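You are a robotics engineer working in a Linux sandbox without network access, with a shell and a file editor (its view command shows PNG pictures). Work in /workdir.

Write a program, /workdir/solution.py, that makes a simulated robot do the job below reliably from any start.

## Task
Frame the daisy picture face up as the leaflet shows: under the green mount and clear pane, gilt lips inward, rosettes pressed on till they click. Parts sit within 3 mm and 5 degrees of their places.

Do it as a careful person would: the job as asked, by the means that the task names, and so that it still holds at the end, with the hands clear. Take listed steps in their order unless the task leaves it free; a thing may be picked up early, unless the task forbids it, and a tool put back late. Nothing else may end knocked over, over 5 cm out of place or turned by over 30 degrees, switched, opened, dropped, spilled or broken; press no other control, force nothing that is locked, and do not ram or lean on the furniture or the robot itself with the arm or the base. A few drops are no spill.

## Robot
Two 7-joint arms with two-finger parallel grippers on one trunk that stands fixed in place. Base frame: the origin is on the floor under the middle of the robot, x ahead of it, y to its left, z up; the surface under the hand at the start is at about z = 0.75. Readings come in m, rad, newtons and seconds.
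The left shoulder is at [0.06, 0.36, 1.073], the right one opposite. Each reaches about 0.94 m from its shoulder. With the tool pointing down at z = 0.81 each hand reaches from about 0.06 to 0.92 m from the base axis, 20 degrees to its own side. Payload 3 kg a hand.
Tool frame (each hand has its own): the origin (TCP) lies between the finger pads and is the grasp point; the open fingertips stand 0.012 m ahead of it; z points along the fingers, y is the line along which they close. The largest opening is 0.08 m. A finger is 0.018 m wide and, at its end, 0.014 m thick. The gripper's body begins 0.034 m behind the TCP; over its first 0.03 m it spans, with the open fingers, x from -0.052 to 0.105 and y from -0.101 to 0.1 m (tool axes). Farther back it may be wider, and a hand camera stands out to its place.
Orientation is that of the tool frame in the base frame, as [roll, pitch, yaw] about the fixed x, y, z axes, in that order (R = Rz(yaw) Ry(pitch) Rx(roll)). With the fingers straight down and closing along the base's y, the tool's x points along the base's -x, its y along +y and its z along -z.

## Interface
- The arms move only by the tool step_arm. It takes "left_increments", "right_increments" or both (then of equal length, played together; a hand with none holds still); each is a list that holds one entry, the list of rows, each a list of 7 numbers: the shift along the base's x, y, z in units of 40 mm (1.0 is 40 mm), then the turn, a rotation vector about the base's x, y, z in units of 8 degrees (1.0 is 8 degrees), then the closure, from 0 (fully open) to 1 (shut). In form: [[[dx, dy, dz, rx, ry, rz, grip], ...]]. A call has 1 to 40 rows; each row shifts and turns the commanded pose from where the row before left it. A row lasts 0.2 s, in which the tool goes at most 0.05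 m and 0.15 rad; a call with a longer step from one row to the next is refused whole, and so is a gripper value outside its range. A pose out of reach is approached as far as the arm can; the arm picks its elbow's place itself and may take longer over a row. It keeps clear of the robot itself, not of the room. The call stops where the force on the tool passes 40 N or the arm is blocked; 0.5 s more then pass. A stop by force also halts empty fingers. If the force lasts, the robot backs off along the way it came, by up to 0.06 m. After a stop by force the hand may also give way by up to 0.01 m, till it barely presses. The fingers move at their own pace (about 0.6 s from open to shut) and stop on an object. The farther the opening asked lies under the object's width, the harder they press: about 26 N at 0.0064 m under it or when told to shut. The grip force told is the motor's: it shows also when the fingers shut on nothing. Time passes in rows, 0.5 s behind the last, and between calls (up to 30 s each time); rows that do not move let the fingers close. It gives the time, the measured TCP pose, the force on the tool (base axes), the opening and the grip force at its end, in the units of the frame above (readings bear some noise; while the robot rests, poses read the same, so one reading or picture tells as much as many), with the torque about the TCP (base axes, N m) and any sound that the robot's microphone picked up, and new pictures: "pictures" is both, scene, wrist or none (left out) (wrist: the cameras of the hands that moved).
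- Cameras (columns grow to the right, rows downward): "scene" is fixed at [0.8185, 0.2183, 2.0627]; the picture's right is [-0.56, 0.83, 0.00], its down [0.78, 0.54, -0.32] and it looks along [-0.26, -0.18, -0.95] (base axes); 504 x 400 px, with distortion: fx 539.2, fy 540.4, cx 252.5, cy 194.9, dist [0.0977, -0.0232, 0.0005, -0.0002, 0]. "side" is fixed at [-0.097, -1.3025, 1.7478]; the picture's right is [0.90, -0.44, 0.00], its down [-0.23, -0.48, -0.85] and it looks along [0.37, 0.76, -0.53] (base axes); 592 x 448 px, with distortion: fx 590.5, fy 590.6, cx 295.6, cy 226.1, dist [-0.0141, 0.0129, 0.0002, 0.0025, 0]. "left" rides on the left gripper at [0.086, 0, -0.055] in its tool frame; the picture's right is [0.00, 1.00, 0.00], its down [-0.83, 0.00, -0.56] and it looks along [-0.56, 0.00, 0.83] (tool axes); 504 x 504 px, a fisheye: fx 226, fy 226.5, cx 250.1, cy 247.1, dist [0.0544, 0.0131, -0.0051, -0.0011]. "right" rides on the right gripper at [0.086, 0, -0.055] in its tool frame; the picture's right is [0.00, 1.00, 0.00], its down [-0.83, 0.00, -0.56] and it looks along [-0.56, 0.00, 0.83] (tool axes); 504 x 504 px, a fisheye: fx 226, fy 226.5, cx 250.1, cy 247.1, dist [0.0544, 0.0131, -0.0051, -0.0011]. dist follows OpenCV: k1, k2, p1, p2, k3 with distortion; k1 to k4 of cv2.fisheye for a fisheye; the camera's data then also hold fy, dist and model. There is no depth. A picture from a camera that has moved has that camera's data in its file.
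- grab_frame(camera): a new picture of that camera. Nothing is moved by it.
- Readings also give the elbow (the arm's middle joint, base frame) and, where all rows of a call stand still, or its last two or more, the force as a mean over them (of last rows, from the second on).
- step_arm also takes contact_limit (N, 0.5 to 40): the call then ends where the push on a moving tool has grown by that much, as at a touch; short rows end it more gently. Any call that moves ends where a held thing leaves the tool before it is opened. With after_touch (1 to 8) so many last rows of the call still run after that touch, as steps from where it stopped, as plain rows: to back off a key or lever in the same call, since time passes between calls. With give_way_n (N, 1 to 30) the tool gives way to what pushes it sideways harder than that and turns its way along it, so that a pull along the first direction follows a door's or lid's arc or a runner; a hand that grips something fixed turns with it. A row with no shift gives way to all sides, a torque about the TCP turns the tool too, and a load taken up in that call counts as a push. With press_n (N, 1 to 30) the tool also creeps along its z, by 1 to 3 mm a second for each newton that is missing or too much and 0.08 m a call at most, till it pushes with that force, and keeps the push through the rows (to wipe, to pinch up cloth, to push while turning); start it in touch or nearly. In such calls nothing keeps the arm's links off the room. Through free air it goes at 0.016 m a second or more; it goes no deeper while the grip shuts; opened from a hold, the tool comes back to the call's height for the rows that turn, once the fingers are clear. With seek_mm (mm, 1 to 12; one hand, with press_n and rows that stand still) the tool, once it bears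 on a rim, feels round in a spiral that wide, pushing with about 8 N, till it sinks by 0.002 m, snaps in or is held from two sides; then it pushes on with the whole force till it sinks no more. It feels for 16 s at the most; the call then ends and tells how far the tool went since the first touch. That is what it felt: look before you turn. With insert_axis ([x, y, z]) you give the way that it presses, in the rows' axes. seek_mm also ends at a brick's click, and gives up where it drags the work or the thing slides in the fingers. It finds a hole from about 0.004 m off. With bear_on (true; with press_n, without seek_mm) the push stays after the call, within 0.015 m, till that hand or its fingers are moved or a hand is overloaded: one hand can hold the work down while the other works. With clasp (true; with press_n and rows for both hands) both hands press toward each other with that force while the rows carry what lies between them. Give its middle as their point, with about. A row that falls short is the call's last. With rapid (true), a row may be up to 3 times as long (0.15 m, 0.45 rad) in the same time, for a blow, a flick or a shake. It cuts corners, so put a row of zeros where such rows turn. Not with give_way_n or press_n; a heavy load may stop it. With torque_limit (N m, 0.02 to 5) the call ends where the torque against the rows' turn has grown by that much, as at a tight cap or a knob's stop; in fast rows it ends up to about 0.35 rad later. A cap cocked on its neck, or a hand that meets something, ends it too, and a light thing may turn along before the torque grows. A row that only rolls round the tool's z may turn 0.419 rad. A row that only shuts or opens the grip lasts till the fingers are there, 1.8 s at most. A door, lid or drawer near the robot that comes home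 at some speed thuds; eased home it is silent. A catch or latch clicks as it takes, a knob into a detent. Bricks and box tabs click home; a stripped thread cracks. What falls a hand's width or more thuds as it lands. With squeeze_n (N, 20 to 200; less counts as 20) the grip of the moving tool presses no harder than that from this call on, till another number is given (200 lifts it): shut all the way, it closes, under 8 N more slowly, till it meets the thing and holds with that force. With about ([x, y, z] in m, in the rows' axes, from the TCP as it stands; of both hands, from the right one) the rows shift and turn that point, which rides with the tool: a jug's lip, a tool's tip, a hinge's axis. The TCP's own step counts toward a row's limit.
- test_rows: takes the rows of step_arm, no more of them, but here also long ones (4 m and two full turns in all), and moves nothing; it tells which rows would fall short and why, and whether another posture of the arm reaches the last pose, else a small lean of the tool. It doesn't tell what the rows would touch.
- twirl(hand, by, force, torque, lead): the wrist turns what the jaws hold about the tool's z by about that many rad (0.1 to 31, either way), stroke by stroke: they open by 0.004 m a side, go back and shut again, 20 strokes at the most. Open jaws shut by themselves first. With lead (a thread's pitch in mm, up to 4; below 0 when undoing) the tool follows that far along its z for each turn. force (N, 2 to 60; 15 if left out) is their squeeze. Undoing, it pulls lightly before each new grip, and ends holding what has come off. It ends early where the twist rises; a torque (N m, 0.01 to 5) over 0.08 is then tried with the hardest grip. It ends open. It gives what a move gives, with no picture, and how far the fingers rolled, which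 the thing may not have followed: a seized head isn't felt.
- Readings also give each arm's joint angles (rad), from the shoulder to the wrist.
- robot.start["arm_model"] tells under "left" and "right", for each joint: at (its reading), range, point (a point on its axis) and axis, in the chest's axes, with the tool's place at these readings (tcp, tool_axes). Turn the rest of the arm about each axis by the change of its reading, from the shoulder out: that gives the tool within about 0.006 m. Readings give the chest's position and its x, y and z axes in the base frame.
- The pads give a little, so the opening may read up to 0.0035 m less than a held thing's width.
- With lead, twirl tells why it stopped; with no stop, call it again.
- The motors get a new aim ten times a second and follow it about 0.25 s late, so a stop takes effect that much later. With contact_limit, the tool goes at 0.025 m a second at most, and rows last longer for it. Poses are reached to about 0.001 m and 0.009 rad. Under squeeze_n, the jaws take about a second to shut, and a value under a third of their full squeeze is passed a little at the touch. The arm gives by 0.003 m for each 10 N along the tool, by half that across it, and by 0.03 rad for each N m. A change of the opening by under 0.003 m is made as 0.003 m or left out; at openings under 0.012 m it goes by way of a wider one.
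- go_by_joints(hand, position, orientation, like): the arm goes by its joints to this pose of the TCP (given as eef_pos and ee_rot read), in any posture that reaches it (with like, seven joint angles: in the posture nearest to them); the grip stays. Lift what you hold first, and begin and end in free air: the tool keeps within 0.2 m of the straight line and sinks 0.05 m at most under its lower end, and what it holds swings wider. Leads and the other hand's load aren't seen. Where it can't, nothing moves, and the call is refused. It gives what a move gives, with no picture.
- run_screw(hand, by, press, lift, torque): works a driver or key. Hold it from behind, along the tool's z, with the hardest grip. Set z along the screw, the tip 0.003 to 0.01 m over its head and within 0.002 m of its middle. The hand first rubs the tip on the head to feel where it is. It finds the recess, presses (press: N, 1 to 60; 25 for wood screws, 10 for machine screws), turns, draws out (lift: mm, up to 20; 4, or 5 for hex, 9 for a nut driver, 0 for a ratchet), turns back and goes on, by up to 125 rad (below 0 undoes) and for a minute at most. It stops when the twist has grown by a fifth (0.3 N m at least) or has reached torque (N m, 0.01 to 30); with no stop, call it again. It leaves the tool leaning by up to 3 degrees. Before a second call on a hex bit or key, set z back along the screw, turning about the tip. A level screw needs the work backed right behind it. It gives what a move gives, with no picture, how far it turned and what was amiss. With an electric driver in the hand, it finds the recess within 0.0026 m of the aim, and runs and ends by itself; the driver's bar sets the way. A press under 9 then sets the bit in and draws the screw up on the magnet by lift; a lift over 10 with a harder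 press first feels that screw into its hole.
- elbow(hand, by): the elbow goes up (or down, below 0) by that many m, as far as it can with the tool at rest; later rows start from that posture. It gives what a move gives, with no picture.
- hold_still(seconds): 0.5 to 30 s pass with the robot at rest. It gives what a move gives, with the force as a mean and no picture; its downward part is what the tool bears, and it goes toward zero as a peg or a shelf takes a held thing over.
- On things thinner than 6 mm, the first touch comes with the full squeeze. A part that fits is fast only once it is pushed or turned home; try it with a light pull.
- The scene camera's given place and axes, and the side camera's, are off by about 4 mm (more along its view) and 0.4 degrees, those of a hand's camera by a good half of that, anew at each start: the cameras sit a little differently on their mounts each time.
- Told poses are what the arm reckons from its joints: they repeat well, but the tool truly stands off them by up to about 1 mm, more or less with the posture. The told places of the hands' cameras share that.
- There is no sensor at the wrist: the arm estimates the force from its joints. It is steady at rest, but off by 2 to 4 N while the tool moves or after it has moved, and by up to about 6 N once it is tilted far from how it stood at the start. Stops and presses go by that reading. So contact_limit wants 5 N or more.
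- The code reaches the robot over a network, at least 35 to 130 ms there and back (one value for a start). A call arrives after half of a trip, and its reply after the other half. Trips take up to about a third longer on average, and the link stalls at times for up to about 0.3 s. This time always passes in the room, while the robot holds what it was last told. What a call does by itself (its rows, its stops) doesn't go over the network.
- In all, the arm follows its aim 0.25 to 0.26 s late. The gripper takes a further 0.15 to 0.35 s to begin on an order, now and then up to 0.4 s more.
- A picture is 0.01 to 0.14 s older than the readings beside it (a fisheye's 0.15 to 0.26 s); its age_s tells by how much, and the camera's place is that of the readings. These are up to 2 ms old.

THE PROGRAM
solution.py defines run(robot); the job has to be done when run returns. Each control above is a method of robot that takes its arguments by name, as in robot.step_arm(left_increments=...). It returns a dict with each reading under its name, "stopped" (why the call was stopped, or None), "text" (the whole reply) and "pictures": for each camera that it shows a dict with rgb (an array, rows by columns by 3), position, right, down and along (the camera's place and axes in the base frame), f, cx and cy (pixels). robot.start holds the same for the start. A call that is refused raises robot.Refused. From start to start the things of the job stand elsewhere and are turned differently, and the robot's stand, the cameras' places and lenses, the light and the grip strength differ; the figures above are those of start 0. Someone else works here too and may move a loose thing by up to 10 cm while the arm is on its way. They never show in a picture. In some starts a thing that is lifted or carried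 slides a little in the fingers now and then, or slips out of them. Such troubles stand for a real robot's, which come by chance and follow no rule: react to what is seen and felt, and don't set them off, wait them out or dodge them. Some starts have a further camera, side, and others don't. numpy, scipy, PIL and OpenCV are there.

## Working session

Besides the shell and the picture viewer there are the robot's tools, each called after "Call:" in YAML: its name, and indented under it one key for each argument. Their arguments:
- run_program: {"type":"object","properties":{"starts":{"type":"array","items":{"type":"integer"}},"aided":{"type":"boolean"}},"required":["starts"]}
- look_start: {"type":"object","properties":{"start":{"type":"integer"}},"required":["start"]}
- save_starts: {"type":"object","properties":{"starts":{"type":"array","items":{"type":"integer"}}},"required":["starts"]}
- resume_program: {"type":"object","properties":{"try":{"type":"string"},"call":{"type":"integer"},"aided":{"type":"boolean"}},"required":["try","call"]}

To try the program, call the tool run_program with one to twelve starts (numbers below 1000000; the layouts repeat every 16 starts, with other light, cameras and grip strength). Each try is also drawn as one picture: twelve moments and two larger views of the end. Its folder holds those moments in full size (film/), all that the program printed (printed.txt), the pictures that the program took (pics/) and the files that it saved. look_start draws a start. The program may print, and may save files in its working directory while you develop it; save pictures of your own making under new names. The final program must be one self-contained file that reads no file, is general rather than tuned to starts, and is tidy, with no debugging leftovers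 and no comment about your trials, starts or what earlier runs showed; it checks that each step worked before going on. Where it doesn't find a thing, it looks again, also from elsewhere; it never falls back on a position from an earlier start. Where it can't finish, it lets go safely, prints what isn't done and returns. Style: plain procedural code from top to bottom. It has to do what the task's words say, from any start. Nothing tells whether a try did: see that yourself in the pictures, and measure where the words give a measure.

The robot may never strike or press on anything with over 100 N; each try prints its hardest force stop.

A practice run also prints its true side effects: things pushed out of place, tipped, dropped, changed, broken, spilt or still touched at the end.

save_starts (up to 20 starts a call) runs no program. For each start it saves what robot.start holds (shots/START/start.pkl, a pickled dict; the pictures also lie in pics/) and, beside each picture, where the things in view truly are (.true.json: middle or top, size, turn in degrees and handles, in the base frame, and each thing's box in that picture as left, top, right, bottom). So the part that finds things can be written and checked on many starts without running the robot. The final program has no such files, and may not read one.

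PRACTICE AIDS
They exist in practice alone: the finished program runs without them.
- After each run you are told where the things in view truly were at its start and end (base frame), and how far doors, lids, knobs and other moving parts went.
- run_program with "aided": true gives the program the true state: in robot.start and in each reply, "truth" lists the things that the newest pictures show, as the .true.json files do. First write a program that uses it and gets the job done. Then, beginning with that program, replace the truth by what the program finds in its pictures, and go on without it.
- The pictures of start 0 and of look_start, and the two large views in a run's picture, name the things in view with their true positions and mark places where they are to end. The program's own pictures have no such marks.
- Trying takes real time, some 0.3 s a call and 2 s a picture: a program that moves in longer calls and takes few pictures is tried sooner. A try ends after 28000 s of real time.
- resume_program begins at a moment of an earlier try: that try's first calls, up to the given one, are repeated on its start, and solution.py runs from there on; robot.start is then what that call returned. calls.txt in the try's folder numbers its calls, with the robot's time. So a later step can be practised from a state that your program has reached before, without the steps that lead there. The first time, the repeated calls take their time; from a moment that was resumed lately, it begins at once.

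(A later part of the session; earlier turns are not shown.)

```bash
cd /workdir && ls && wc -l src/* dev/*.py && cat src/a_head.py src/b_motion.py
```

```text
dev
mk_aided.sh
pics
runs
shots
solution.py
src
start0
tr.py
   76 src/a_head.py
  150 src/b_motion.py
  232 src/c1_vision.py
  125 src/c2_find.py
  219 src/d_plan.py
  227 src/e_job.py
   54 dev/aid.py
   35 dev/col.py
   17 dev/e1.py
   27 dev/e2.py
   44 dev/e3.py
   45 dev/e4.py
   17 dev/e5.py
   95 dev/e6.py
   82 dev/e7.py
  111 dev/e8.py
   39 dev/geo.py
   45 dev/lib0.py
   75 dev/lib1.py
   13 dev/mont.py
   22 dev/t1.py
    7 dev/t2.py
   13 dev/t3.py
   20 dev/t4.py
   27 dev/t5.py
   26 dev/t6.py
   25 dev/tplan.py
   13 dev/trace.py
   27 dev/vt.py
   11 dev/x1.py
 1919 total
"""Frames the daisy picture as the leaflet shows.

The picture, the mount and the pane go into the frame's back, the long and then the short rails go
onto their pins with the gilt lips inward, and the four rosettes are pressed on till they click.

Lengths are in metres and angles in degrees. A pose is a pair (position, rotation matrix). The frame's
own axes have their origin in the middle of the back's plate, x toward the leaflet and y toward the rack.
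"""
import cv2
import numpy as np
from scipy.optimize import least_squares
from scipy.spatial.transform import Rotation

# The robot.
HANDS = ('left', 'right')
SHOULDER = {'left': np.array([0.06, 0.36]), 'right': np.array([0.06, -0.36])}
SIDE = {'left': 1, 'right': -1}
DOWN = np.diag([-1.0, 1.0, -1.0])
UP = np.array([0.0, 0.0, 1.0])
TIP = 0.012
NEAREST, FARTHEST = 0.27, 0.785
WIDE = 0.08

# The kit. Heights count from the top of the back's plate.
TABLE, BOARD, BLOCK, PEG, RACK = -0.018, -0.006, 0.014, 0.020, 0.027
SHEET = np.array([0.128, 0.168, 0.002])
POCKET_END = 0.085
SHEETS = (('picture', 0.197), ('mount', 0.258), ('pane', 0.297))
SIZE = {'long rail': np.array([0.155, 0.022, 0.014]), 'short rail': np.array([0.115, 0.022, 0.014]),
        'rosette': np.array([0.029, 0.029, 0.012])}
SEATS = {'long rail': [(0.069, 0, 0.007, 90), (-0.069, 0, 0.007, -90)],
         'short rail': [(0, 0.089, 0.007, 180), (0, -0.089, 0.007, 0)],
         'rosette': [(x, y, 0.021, 0) for x in (0.07, -0.07) for y in (0.09, -0.09)]}

# What is known of the robot and the room while the program runs.
state = {}


class Setback(Exception):
    """A step did not work out."""


def turned(yaw, pitch=0.0, roll=0.0):
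    return Rotation.from_euler('ZYX', [yaw, pitch, roll], degrees=True).as_matrix()


def heading(vector):
    return np.degrees(np.arctan2(vector[1], vector[0]))


def wrapped(angle):
    return (angle + 180) % 360 - 180


def lean(part):
    return np.degrees(np.arccos(np.clip(part['R'][2, 2], -1, 1)))


def from_frame(point):
    origin, axes = state['frame']
    return origin + np.asarray(point, float) @ axes.T


def to_frame(point):
    origin, axes = state['frame']
    return (np.asarray(point, float) - origin) @ axes


def frame_yaw():
    return heading(state['frame'][1][:, 0])


def level(height):
    return state['frame'][0][2] + height


# ---------------------------------------------------------------- moving the arms
# A hand's attitude is (yaw, pitch, roll) counted from fingers straight down, camera toward the robot.

def tool(hand):
    reading = state['reading']
    return np.array(reading[hand + '_eef_pos']), Rotation.from_euler('xyz', reading[hand + '_ee_rot']).as_matrix()


def tool_axes(attitude):
    return turned(*attitude) @ DOWN


def wrist_turn(hand, position, yaw):
    """How far the wrist stands from the middle of its range at this yaw."""
    return wrapped(yaw - heading(position[:2] - SHOULDER[hand]) + 45 * SIDE[hand])


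def unwound(hand, position, attitude):
    """The same attitude, with the yaw counted through the wrist's range."""
    middle = heading(position[:2] - SHOULDER[hand]) - 45 * SIDE[hand]
    return np.array([middle + wrist_turn(hand, position, attitude[0]), *attitude[1:]])


def attitude_of(hand):
    position, axes = tool(hand)
    return unwound(hand, position, Rotation.from_matrix(axes @ DOWN).as_euler('ZYX', degrees=True))


def within_reach(hand, position, yaw):
    distance = np.linalg.norm(position[:2] - SHOULDER[hand])
    return NEAREST <= distance <= FARTHEST and abs(wrist_turn(hand, position, yaw)) <= 150


def width_held(hand):
    return state['reading'][hand + '_opening']


def rows_through(hand, way, step, turn):
    """Rows from where the hand is through waypoints (position, attitude) or (position, attitude, opening)."""
    position, attitude, opening = tool(hand)[0], attitude_of(hand), state['opening'][hand]
    rows = []
    for waypoint in way:
        shift = waypoint[0] - position
        swing = unwound(hand, waypoint[0], waypoint[1]) - attitude
        spread = waypoint[2] - opening if len(waypoint) > 2 else 0.0
        count = int(np.ceil(max(np.linalg.norm(shift) / step, np.linalg.norm(swing) / turn, 1)))
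        for _ in range(count):
            spin = Rotation.from_matrix(turned(*(attitude + swing / count)) @ turned(*attitude).T)
            position, attitude, opening = position + shift / count, attitude + swing / count, opening + spread / count
            row = [*(shift / count / 0.04), *(spin.as_rotvec(degrees=True) / 8), np.clip(1 - opening / WIDE, 0, 1)]
            rows.append([float(value) for value in row])
    return rows


def play(hand, rows, **options):
    """Runs the rows and tells whether a touch ended them early."""
    for first in range(0, len(rows), 40):
        batch = rows[first:first + 40]
        reading = state['reading'] = state['robot'].step_arm(**{hand + '_increments': [batch]}, **options)
        state['opening'][hand] = WIDE * (1 - batch[-1][6])
        state['clicked'] |= 'snap' in reading['text'] or 'click' in reading['text']
        if reading['stopped']:
            if 'left the tool' in reading['stopped']:
                raise Setback('the part slipped out of the fingers')
            if 'contact_limit' not in options and 'press_n' not in options:
                raise Setback(f"the {hand} hand was stopped: {reading['stopped']}")
            return True
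    return False


def move(hand, *way, step=0.04, turn=7.5, **options):
    touched = play(hand, rows_through(hand, way, step, turn), **options)
    if not options and 'out of reach' in state['reading']['text'] and np.linalg.norm(tool(hand)[0] - way[-1][0]) > 0.005:
        raise Setback(f'the {hand} hand did not reach its place')
    return touched


def shift(hand, by, **options):
    return move(hand, (tool(hand)[0] + by, attitude_of(hand)), **options)


def settle(hand, position, attitude):
    """Takes out what is left of the error after a move."""
    for _ in range(2):
        off = np.abs(tool(hand)[0] - position).max()
        askew = np.abs(wrapped(attitude_of(hand) - attitude)).max()
        if off < 0.0004 and askew < 0.2:
            return
        move(hand, (position, attitude), step=0.005, turn=2)


def set_opening(hand, opening):
    play(hand, [[0.0] * 6 + [float(1 - opening / WIDE)]])


def route(start, start_yaw, goal, goal_yaw, height):
    """Waypoints from one place to another at a height, turning only where the leaflet leaves room."""
    def clear_of_leaflet(point):
        x, y, _ = to_frame(point)
        return np.array([*from_frame([min(x, 0.02), y, 0])[:2], point[2]])

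    above_start, above_goal = np.array([*start[:2], max(height, start[2])]), np.array([*goal[:2], max(height, goal[2])])
    leave, arrive = clear_of_leaflet(above_start), clear_of_leaflet(above_goal)
    way = [(above_start, start_yaw), (leave, start_yaw), (0.75 * leave + 0.25 * arrive, start_yaw),
           (0.25 * leave + 0.75 * arrive, goal_yaw), (arrive, goal_yaw), (above_goal, goal_yaw), (goal, goal_yaw)]
    before = [start] + [point for point, _ in way]
    return [(point, (yaw, 0, 0)) for (point, yaw), last in zip(way, before)
            if np.linalg.norm(point - last) > 1e-6 or point is goal]


def park(hand):
    """Lifts the open hand and takes it out of the way."""
    if state['parked'][hand]:
        return
    position, attitude = tool(hand)[0], attitude_of(hand)
    rest = np.array([0.40, 0.55 * SIDE[hand], 1.05])
    outward = position[:2] - SHOULDER[hand]
    drawn_in = SHOULDER[hand] + outward * np.clip(np.linalg.norm(outward), 0.35, 0.7) / np.linalg.norm(outward)
    play(hand, rows_through(hand, [(np.array([*position[:2], max(position[2], 0.87)]), attitude),
                                   (np.array([*drawn_in, rest[2]]), attitude, WIDE), (rest, (0, 0, 0))], 0.045, 7.5))
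    state['parked'][hand] = True


def call_on(hand):
    """Gives the board to one hand."""
    park('left' if hand == 'right' else 'right')
    state['parked'][hand] = False


def travel(hand, goal, yaw):
    """Takes the empty hand to a place over the board, above all that stands on it."""
    call_on(hand)
    start = tool(hand)[0]
    over_sheets = state['racked'] and max(to_frame(start)[1], to_frame(goal)[1]) > 0.06
    move(hand, *route(start, attitude_of(hand)[0], goal, yaw, level(0.22 if over_sheets else 0.07)))


def feel_height(hand, point, yaw):
    """Comes down on a point with shut fingers and tells how much higher its surface lies than expected."""
    set_opening(hand, 0)
    travel(hand, point + (TIP + 0.025) * UP, yaw)
    for limit in (6, 10):
        move(hand, (point + (TIP - 0.008) * UP, (yaw, 0, 0)), step=0.0015, contact_limit=limit)
        excess = tool(hand)[0][2] - TIP - point[2]
        if excess < 0.002:
            break
    shift(hand, 0.03 * UP, step=0.015)
    return excess
```

```bash
cd /workdir && cat src/c1_vision.py src/c2_find.py
```

```text
# ---------------------------------------------------------------- shapes
# A shape is a list of convex solids, each of one material. A body is a shape at a pose.

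NOTHING, WOOD, GOLD, COOL, MASKED = range(5)


def prism(outline, low, high, material):
    """An upright solid over a counter-clockwise outline: its bounding planes and points along its edges."""
    outline = np.array(outline, float)
    sides = np.roll(outline, -1, axis=0) - outline
    normals = np.column_stack([sides[:, 1], -sides[:, 0], np.zeros(len(sides))])
    edges = [(np.append(corner, z), np.append(side, 0)) for corner, side in zip(outline, sides) for z in (low, high)]
    edges += [(np.append(corner, low), (high - low) * UP) for corner in outline]
    points, tangents = [], []
    for start, span in edges:
        count = int(np.ceil(np.linalg.norm(span) / 0.003))
        points += [start + span * (i + 0.5) / count for i in range(count)]
        tangents += [span / np.linalg.norm(span)] * count
    return {'normals': np.vstack([normals, UP, -UP]), 'offsets': np.append((normals[:, :2] * outline).sum(1), [high, -low]),
            'points': np.array(points), 'tangents': np.array(tangents), 'material': material}


def box(middle, half, low, high, material):
    return prism(np.array(middle) + np.array([(1, 1), (-1, 1), (-1, -1), (1, -1)]) * half, low, high, material)


def drum(middle, radius, low, high, material):
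    return prism([middle + radius * turned(angle)[:2, 0] for angle in range(0, 360, 15)], low, high, material)


def rail_shape(length):
    """A rail about its middle, with x along it and the gilt lip toward y."""
    return [box((0, -0.0035), (length / 2, 0.0075), -0.007, 0.0, WOOD), box((0, -0.0015), (length / 2, 0.0095), 0.0, 0.007, WOOD),
            box((0, 0.0095), (length / 2, 0.0015), 0.0, 0.006, GOLD)]


CORNERS = [np.array([x, y]) for x in (1, -1) for y in (1, -1)]
SHAPE = {
    'long rail': rail_shape(SIZE['long rail'][0]),
    'short rail': rail_shape(SIZE['short rail'][0]),
    'rosette': [drum((0, 0), 0.0142, -0.006, 0.004, GOLD)],
    'sheet': [box((0, 0), SHEET[:2] / 2, -0.001, 0.001, COOL)],
    'back': [box((0, 0), (0.08, 0.1), BOARD, 0, WOOD)]
    + [box(corner * (0.069, 0.089), (0.0106, 0.0106), 0, BLOCK, WOOD) for corner in CORNERS]
    + [box(corner * (0.07, 0.09), (0.003, 0.003), BLOCK, PEG, MASKED) for corner in CORNERS],
    'cleats': [box((x, 0), (0.006, 0.052), BOARD, 0.001, MASKED) for x in (0.0845, -0.0845)]
    + [box((0, y), (0.042, 0.006), BOARD, 0.001, MASKED) for y in (0.1045, -0.1045)],
    'rack': [box((x, 0.25), (0.01, 0.067), BOARD, RACK, MASKED) for x in (0.025, -0.045)],
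    'leaflet': [prism([(0.145, BOARD), (0.35, BOARD), (0.28, 0.265)], -0.213, 0.213, MASKED)],
    'gripper': [box((-0.012, 0), (0.04, 0.105), -0.15, -0.033, MASKED)],
    'finger': [box((0, 0.008), (0.011, 0.009), -0.012, 0.014, MASKED), box((0, 0.018), (0.013, 0.019), -0.04, -0.002, MASKED)],
}


def body(part):
    return SHAPE[part['kind']], part['p'], part['R']


def fixtures():
    origin, axes = state['frame']
    return [(SHAPE['cleats'] + SHAPE['rack'], origin, axes), (SHAPE['leaflet'], origin, axes @ turned(0, 0, 90))]


def materials_met(origin, rays, bodies):
    """The material that each ray from a point meets first."""
    nearest, met = np.full(len(rays), np.inf), np.full(len(rays), NOTHING)
    for shape, position, axes in bodies:
        start, directions = (origin - position) @ axes, rays @ axes
        for solid in shape:
            facing = directions @ solid['normals'].T + 1e-15
            crossing = (solid['offsets'] - solid['normals'] @ start) / facing
            enter = np.where(facing < 0, crossing, -np.inf).max(axis=1)
            hit = (0 < enter) & (enter < np.where(facing > 0, crossing, np.inf).min(axis=1)) & (enter < nearest)
            nearest[hit], met[hit] = enter[hit], solid['material']
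    return met


# ---------------------------------------------------------------- pictures

def make_view(hand, picture):
    position, axes = tool(hand)
    gripper = [(SHAPE['gripper'], position, axes)]
    gripper += [(SHAPE['finger'], position + side * width_held(hand) / 2 * axes[:, 1], axes * (side, side, 1)) for side in (1, -1)]
    return {'hand': hand, 'picture': picture, 'gripper': gripper,
            'rgb': cv2.GaussianBlur(picture['rgb'].astype(np.float32), (0, 0), 0.7) + 4}


def camera(view, correction=None):
    """A view's camera pose, with the shift and the turn found for that camera's mount."""
    picture = view['picture']
    correction = state['mount'][view['hand']] if correction is None else correction
    axes = np.column_stack([picture['right'], picture['down'], picture['along']])
    return picture['position'] + axes @ correction[:3], axes @ Rotation.from_rotvec(correction[3:]).as_matrix()


def pixels(view, points):
    """Where points show in the fisheye picture, and whether they show at all."""
    picture = view['picture']
    position, axes = camera(view)
    local = (points - position) @ axes
    radius = np.hypot(local[..., 0], local[..., 1]) + 1e-12
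    angle = np.arctan2(radius, local[..., 2])
    scale = angle * np.polyval([*picture['dist'][::-1], 1], angle ** 2) / radius
    u, v = picture['f'] * local[..., 0] * scale + picture['cx'], picture['fy'] * local[..., 1] * scale + picture['cy']
    rows, columns = view['rgb'].shape[:2]
    return u, v, (angle < 1.06) & (u > 1) & (u < columns - 2) & (v > 1) & (v < rows - 2)


def colours_at(view, points):
    """The colours at a two-way array of points, and where there are any."""
    u, v, shown = pixels(view, points)
    return cv2.remap(view['rgb'], u.astype(np.float32), v.astype(np.float32), cv2.INTER_LINEAR, borderMode=cv2.BORDER_REPLICATE), shown


def unmasked(view, points, bodies):
    origin = camera(view)[0]
    return (materials_met(origin, (points - origin).reshape(-1, 3), view['gripper'] + bodies) != MASKED).reshape(points.shape[:-1])


def grid(middle, axes, half, pitch):
    """Points over a rectangle; x counts down the rows and y along the columns."""
    x, y = (pitch * np.arange(-round(reach / pitch), round(reach / pitch) + 1) for reach in half)
    return middle + x[:, None, None] * axes[:, 0] + y[None, :, None] * axes[:, 1]


def balance(view):
    """Scales a view's colours so that the bare board reads one in each of them."""
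    points = grid(from_frame([0.09, 0, BOARD]), state['frame'][1], (0.25, 0.32), 0.01)
    colours, shown = colours_at(view, points)
    outside = (np.abs(to_frame(points)[..., :2]) > (0.1, 0.12)).any(axis=-1)
    bare = colours[shown & outside & unmasked(view, points, fixtures())]
    if len(bare) > 60:
        state['board colour'][view['hand']] = np.median(bare, axis=0)
    view['rgb'] = view['rgb'] / state['board colour'][view['hand']]
    return view


def likeness(colours):
    """How much colours look like dark wood, like gold and like the blue or green of a sheet, each from 0 to 1."""
    red, blue = np.log(colours[..., 0] / colours[..., 1]), np.log(colours[..., 2] / colours[..., 1])
    return {WOOD: np.clip((red + 0.62 * blue - 0.02) / 0.06, 0, 1),
            GOLD: np.clip((-blue - 0.1) / 0.2, 0, 1) * np.clip((red + 0.06) / 0.06, 0, 1),
            COOL: np.clip((-red - 0.15) / 0.06, 0, 1)}


# ---------------------------------------------------------------- fitting shapes to pictures

PIXEL = 1 / 226
CONTRAST = np.array([(0, 0, 0), (2.0, -3.5, 0.5), (0.5, 1.5, -2.0), (-2.5, 2.0, 0.5)], np.float32)


def trace_edges(view, targets, others, span):
    """Seeks the targets' outlines within some pixels of where they should be.

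    Gives the outline points that should show, which of them were found, and for each the plane through
    the camera, in the camera's axes, in which the edge was seen.
    """
    origin, axes = camera(view)
    points = np.vstack([position + solid['points'] @ turn.T for shape, position, turn in targets for solid in shape])
    tangents = np.vstack([solid['tangents'] @ turn.T for shape, _, turn in targets for solid in shape])
    own = np.concatenate([[solid['material']] * len(solid['points']) for shape, _, _ in targets for solid in shape])
    rays = (points - origin) / np.linalg.norm(points - origin, axis=1, keepdims=True)
    outward = np.cross(tangents, rays)
    usable = (own != MASKED) & (np.linalg.norm(outward, axis=1) > 0.2) & pixels(view, points)[2]
    points, tangents, own, rays, outward = (each[usable] for each in (points, tangents, own, rays, outward))
    outward *= PIXEL / np.linalg.norm(outward, axis=1, keepdims=True)
    bodies = view['gripper'] + targets + others
    met = np.array([materials_met(origin, rays + step * outward, bodies) for step in (-2, -0.05, 0.05, 2)])
    flip = met[2] == own
    met[:, flip], outward[flip] = met[::-1, flip], -outward[flip]
    usable = (met[1] == own) & (met[2] != own) & (met[3] == met[2]) & (met != MASKED).all(axis=0)
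    usable &= (own == GOLD) | ((met[2] == NOTHING) & (met[0] == own)) | ((own == COOL) & (met[2] != COOL))
    points, tangents, own, rays, outward = (each[usable] for each in (points, tangents, own, rays, outward))
    if len(points) == 0:
        return points, np.zeros(0, bool), points
    steps = np.arange(-span - 1.5, span + 1.6, 0.5)
    colours, shown = colours_at(view, origin + rays[:, None] + steps[:, None] * outward[:, None])
    profile = np.einsum('nsc,nc->ns', colours, CONTRAST[own])
    fall, steps = profile[:, :-4] - profile[:, 4:], steps[2:-2]
    peaks = (fall[:, 1:-1] >= fall[:, :-2]) & (fall[:, 1:-1] > fall[:, 2:])
    rating = np.where(peaks, fall[:, 1:-1], 0) * np.exp(-0.5 * (steps[1:-1] / span) ** 2)
    rows, best = np.arange(len(points)), rating.argmax(axis=1) + 1
    before, at, after = (fall[rows, best + k] for k in (-1, 0, 1))
    offset = steps[best] + 0.25 * (after - before) / np.maximum(2 * at - before - after, 1e-6)
    found = (rating.max(axis=1) > 0) & (at > 0.1) & shown[rows, best + 2]
    planes = np.cross(tangents, rays + offset[:, None] * outward)
    planes *= (np.sign((planes * outward).sum(axis=1)) / np.linalg.norm(planes, axis=1))[:, None]
    return points, found, planes @ axes


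def fit(views, targets, others, doubt, spans, mount_doubt=None):
    """Moves the targets as one till their outlines lie on the edges in the pictures.

    The doubt tells how far the first target may be off, along and about the base's axes. With a doubt
    about the mount, the camera is corrected too. Gives that target's pose and the share of the outline seen.
    """
    hand, (_, pivot, start_axes) = views[0]['hand'], targets[0]
    scale = np.array([*doubt[:3], *np.radians(doubt[3:]), 0.5])
    if mount_doubt:
        scale = np.array([*scale, *[mount_doubt[0]] * 3, *[np.radians(mount_doubt[1])] * 3])
    guess = np.zeros(len(scale))

    def motion(values):
        return pivot + values[:3] * scale[:3], Rotation.from_rotvec(values[3:6] * scale[3:6]).as_matrix()

    def misfit(values, edges):
        position, turn = motion(values)
        errors = []
        for view, points, planes in edges:
            origin, axes = camera(view, values[7:] * scale[7:] if mount_doubt else None)
            rays = (position + points @ turn.T - origin) @ axes
            errors.append((planes * rays).sum(axis=1) / np.linalg.norm(rays, axis=1) / PIXEL + values[6] * scale[6])
        return np.concatenate(errors)

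    def cost(values, edges, slack):
        errors = misfit(values, edges)
        return np.append(np.sign(errors) * slack * np.sqrt(np.log1p((errors / slack) ** 2)), values)

    for span in spans:
        position, turn = motion(guess)
        moved = [(shape, position + turn @ (place - pivot), turn @ axes) for shape, place, axes in targets]
        traced = [(view, *trace_edges(view, moved, others, span)) for view in views]
        edges = [(view, (points[found] - position) @ turn, planes[found]) for view, points, found, planes in traced]
        guess = least_squares(cost, guess, args=(edges, span / 4), method='lm', xtol=1e-4).x
        if mount_doubt:
            state['mount'][hand] = guess[7:] * scale[7:]
    position, turn = motion(guess)
    expected = sum(len(points) for _, points, _, _ in traced)
    state['debug'] = (traced, misfit(guess, edges), guess[6] * scale[6])
    return (position, turn @ start_axes), (np.abs(misfit(guess, edges)) < 1.0).sum() / max(expected, 30)


# ---------------------------------------------------------------- picking things out of pictures

FIRM = 1e-5


def mean_over(image, rows, columns):
    return cv2.blur(image.astype(np.float32), (columns, rows), borderType=cv2.BORDER_CONSTANT)


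def spot_back(view):
    """The pose of the patch, as large as the back, that is darkest and reddest against its surroundings."""
    best = (-np.inf, None)
    for yaw in range(-15, 16, 5):
        points = grid(np.array([0.6, 0, 0.75 - TABLE]), turned(yaw), (0.4, 0.5), 0.004)
        colours, shown = colours_at(view, points)
        shown &= unmasked(view, points, [])
        logs = np.log(colours)
        rating = np.where(mean_over(shown, 47, 57) > 0.99, np.inf, -np.inf)
        for tone in ((logs[..., 0] - logs[..., 1]) / 0.14, -logs.mean(axis=-1) / 0.4):
            rating = np.minimum(rating, mean_over(tone, 41, 51) - mean_over(tone * shown, 55, 65) / (mean_over(shown, 55, 65) + 1e-6))
        if rating.max() > best[0]:
            best = (rating.max(), (points[np.unravel_index(rating.argmax(), rating.shape)], turned(yaw)))
    return best[1]


def plan_view(view, height):
    """What a picture shows of wood and of gold around the camera, laid flat at a height in 2 mm squares."""
    origin, axes = camera(view)
    middle = np.array([*(origin + 0.15 * axes[:, 2])[:2], level(height)])
    points = grid(middle, np.eye(3), (0.28, 0.28), 0.002)
    colours, shown = colours_at(view, points)
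    shown &= unmasked(view, points, fixtures()[1:])
    shown &= np.linalg.norm(points[..., :2] - origin[:2], axis=-1) < 1.7 * (origin[2] - middle[2])
    looks = likeness(colours)
    return middle, (looks[WOOD] * shown).astype(np.float32), (looks[GOLD] * shown).astype(np.float32)


def peaks_of(rating, least):
    if rating.max() <= least:
        return []
    rows, columns = np.nonzero((rating > least) & (rating >= cv2.dilate(rating, np.ones((9, 9)))))
    return [(float(rating[row, column]), 0.002 * (np.array([row, column, 0]) - [len(rating) // 2] * np.array([1, 1, 0])))
            for row, column in zip(rows, columns)]


def spot_rails(view, height):
    """Guesses at rails: bars of dark wood with a gilt line down one side."""
    middle, wood, gold = plan_view(view, height)
    found = []
    for yaw in range(0, 180, 3):
        turn = cv2.getRotationMatrix2D((len(wood) // 2, len(wood) // 2), -yaw, 1)
        bar = mean_over(cv2.warpAffine(wood, turn, wood.shape), 3, 7)
        line = mean_over(cv2.dilate(cv2.warpAffine(gold, turn, gold.shape), np.ones((1, 3))), 9, 1)
        for side in (1, -1):
            local = np.minimum(np.roll(bar, side, axis=1), np.roll(np.minimum(2 * line, 1), -5 * side, axis=1))
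            for kind in ('long rail', 'short rail'):
                half = int(SIZE[kind][0] / 0.004)
                weakest = cv2.erode(local, np.ones((2 * half - 7, 1)))
                beyond = np.maximum(np.roll(local, half + 7, axis=0), np.roll(local, -half - 7, axis=0))
                rating = 0.6 * mean_over(local, 2 * half + 1, 1) + 0.4 * weakest - 0.4 * beyond
                found += [{'kind': kind, 'rating': value, 'p': middle + turned(yaw) @ offset - 0.007 * UP,
                           'R': turned(yaw + 90 - 90 * side)} for value, offset in peaks_of(rating, 0.55)]
    return found


def spot_rosettes(view):
    """Guesses at rosettes: patches of gold as large as one."""
    middle, _, gold = plan_view(view, 0.0)
    disc = cv2.getStructuringElement(cv2.MORPH_ELLIPSE, (13, 13)).astype(np.float32)
    rating = cv2.filter2D(cv2.GaussianBlur(gold, (0, 0), 1.5), -1, disc / disc.sum())
    return [{'kind': 'rosette', 'rating': value, 'p': middle + offset, 'R': np.eye(3)} for value, offset in peaks_of(rating, 0.65)]


def surroundings(part):
    """All that may hide a part or run into its outline."""
    near = [other for other in state['loose'] + state['seated'] if other is not part and np.linalg.norm(other['p'] - part['p']) < 0.18]
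    return fixtures() + [(SHAPE['back'], *state['frame'])] + [body(other) for other in near]


def fit_part(part, views, spans):
    """Corrects a part's pose from pictures and tells how much of its outline they bear out."""
    shape, others, rosette = SHAPE[part['kind']], surroundings(part), part['kind'] == 'rosette'
    spin = FIRM if rosette else 5
    flat = (shape, part['p'], turned(heading(part['R'][:, 0])))
    (position, axes), share = fit(views, [flat], others, (0.01, 0.01, 0.01, FIRM, FIRM, spin), spans)
    for ground in (BOARD, TABLE):
        resting = level(ground) + SIZE[part['kind']][2] / 2
        if abs(position[2] - resting) < 0.003:
            flat = (shape, np.array([*position[:2], resting]), axes)
            (position, axes), share = fit(views, [flat], others, (0.01, 0.01, FIRM, FIRM, FIRM, spin), spans[-2:])
    part.update(p=position, R=axes)
    if share < 0.85:
        needed = share + 0.1
        tilts = [turned(frame_yaw() + yaw, 40) for yaw in (180, 90, -90, 0)] if rosette else [axes]
        for tilt in tilts:
            pose, tilted_share = fit(views, [(shape, position, tilt)], others, (0.01, 0.01, 0.01, 15, 15, spin), spans)
            if tilted_share > needed:
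                part.update(p=pose[0], R=pose[1])
                share = needed = tilted_share
    return share


def pick_out_parts(views):
    """Renews the list of loose parts from pictures."""
    guesses = []
    for view in views:
        guesses += spot_rosettes(view) + spot_rails(view, BOARD + 0.012)
    state['loose'] = []
    for guess in sorted(guesses, key=lambda guess: -guess['rating']):
        known = [footprint(part) for part in state['loose'] + state['seated']
                 if (part['kind'] == 'rosette') == (guess['kind'] == 'rosette') or guess['rating'] < 0.75]
        if not known or gaps([footprint(guess)], known).min() > -0.004:
            state['loose'].append(guess)
    for part in state['loose']:
        part['share'] = fit_part(part, views, (10, 5, 2.5, 2))
    state['loose'] = [part for part in state['loose'] if part['share'] > 0.5]


def fit_frame(view, held=()):
    """Corrects the frame's pose from a picture and tells how much of its outline showed."""
    targets = [(SHAPE['back'], *state['frame'])] + [body(part) for part in state['seated']]
    others = fixtures() + list(held) + [body(part) for part in state['loose'] if not part.get('held')]
    return fit([view], targets, others, (0.002, 0.002, 0.0003, FIRM, FIRM, 1), (6, 3, 2))
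```

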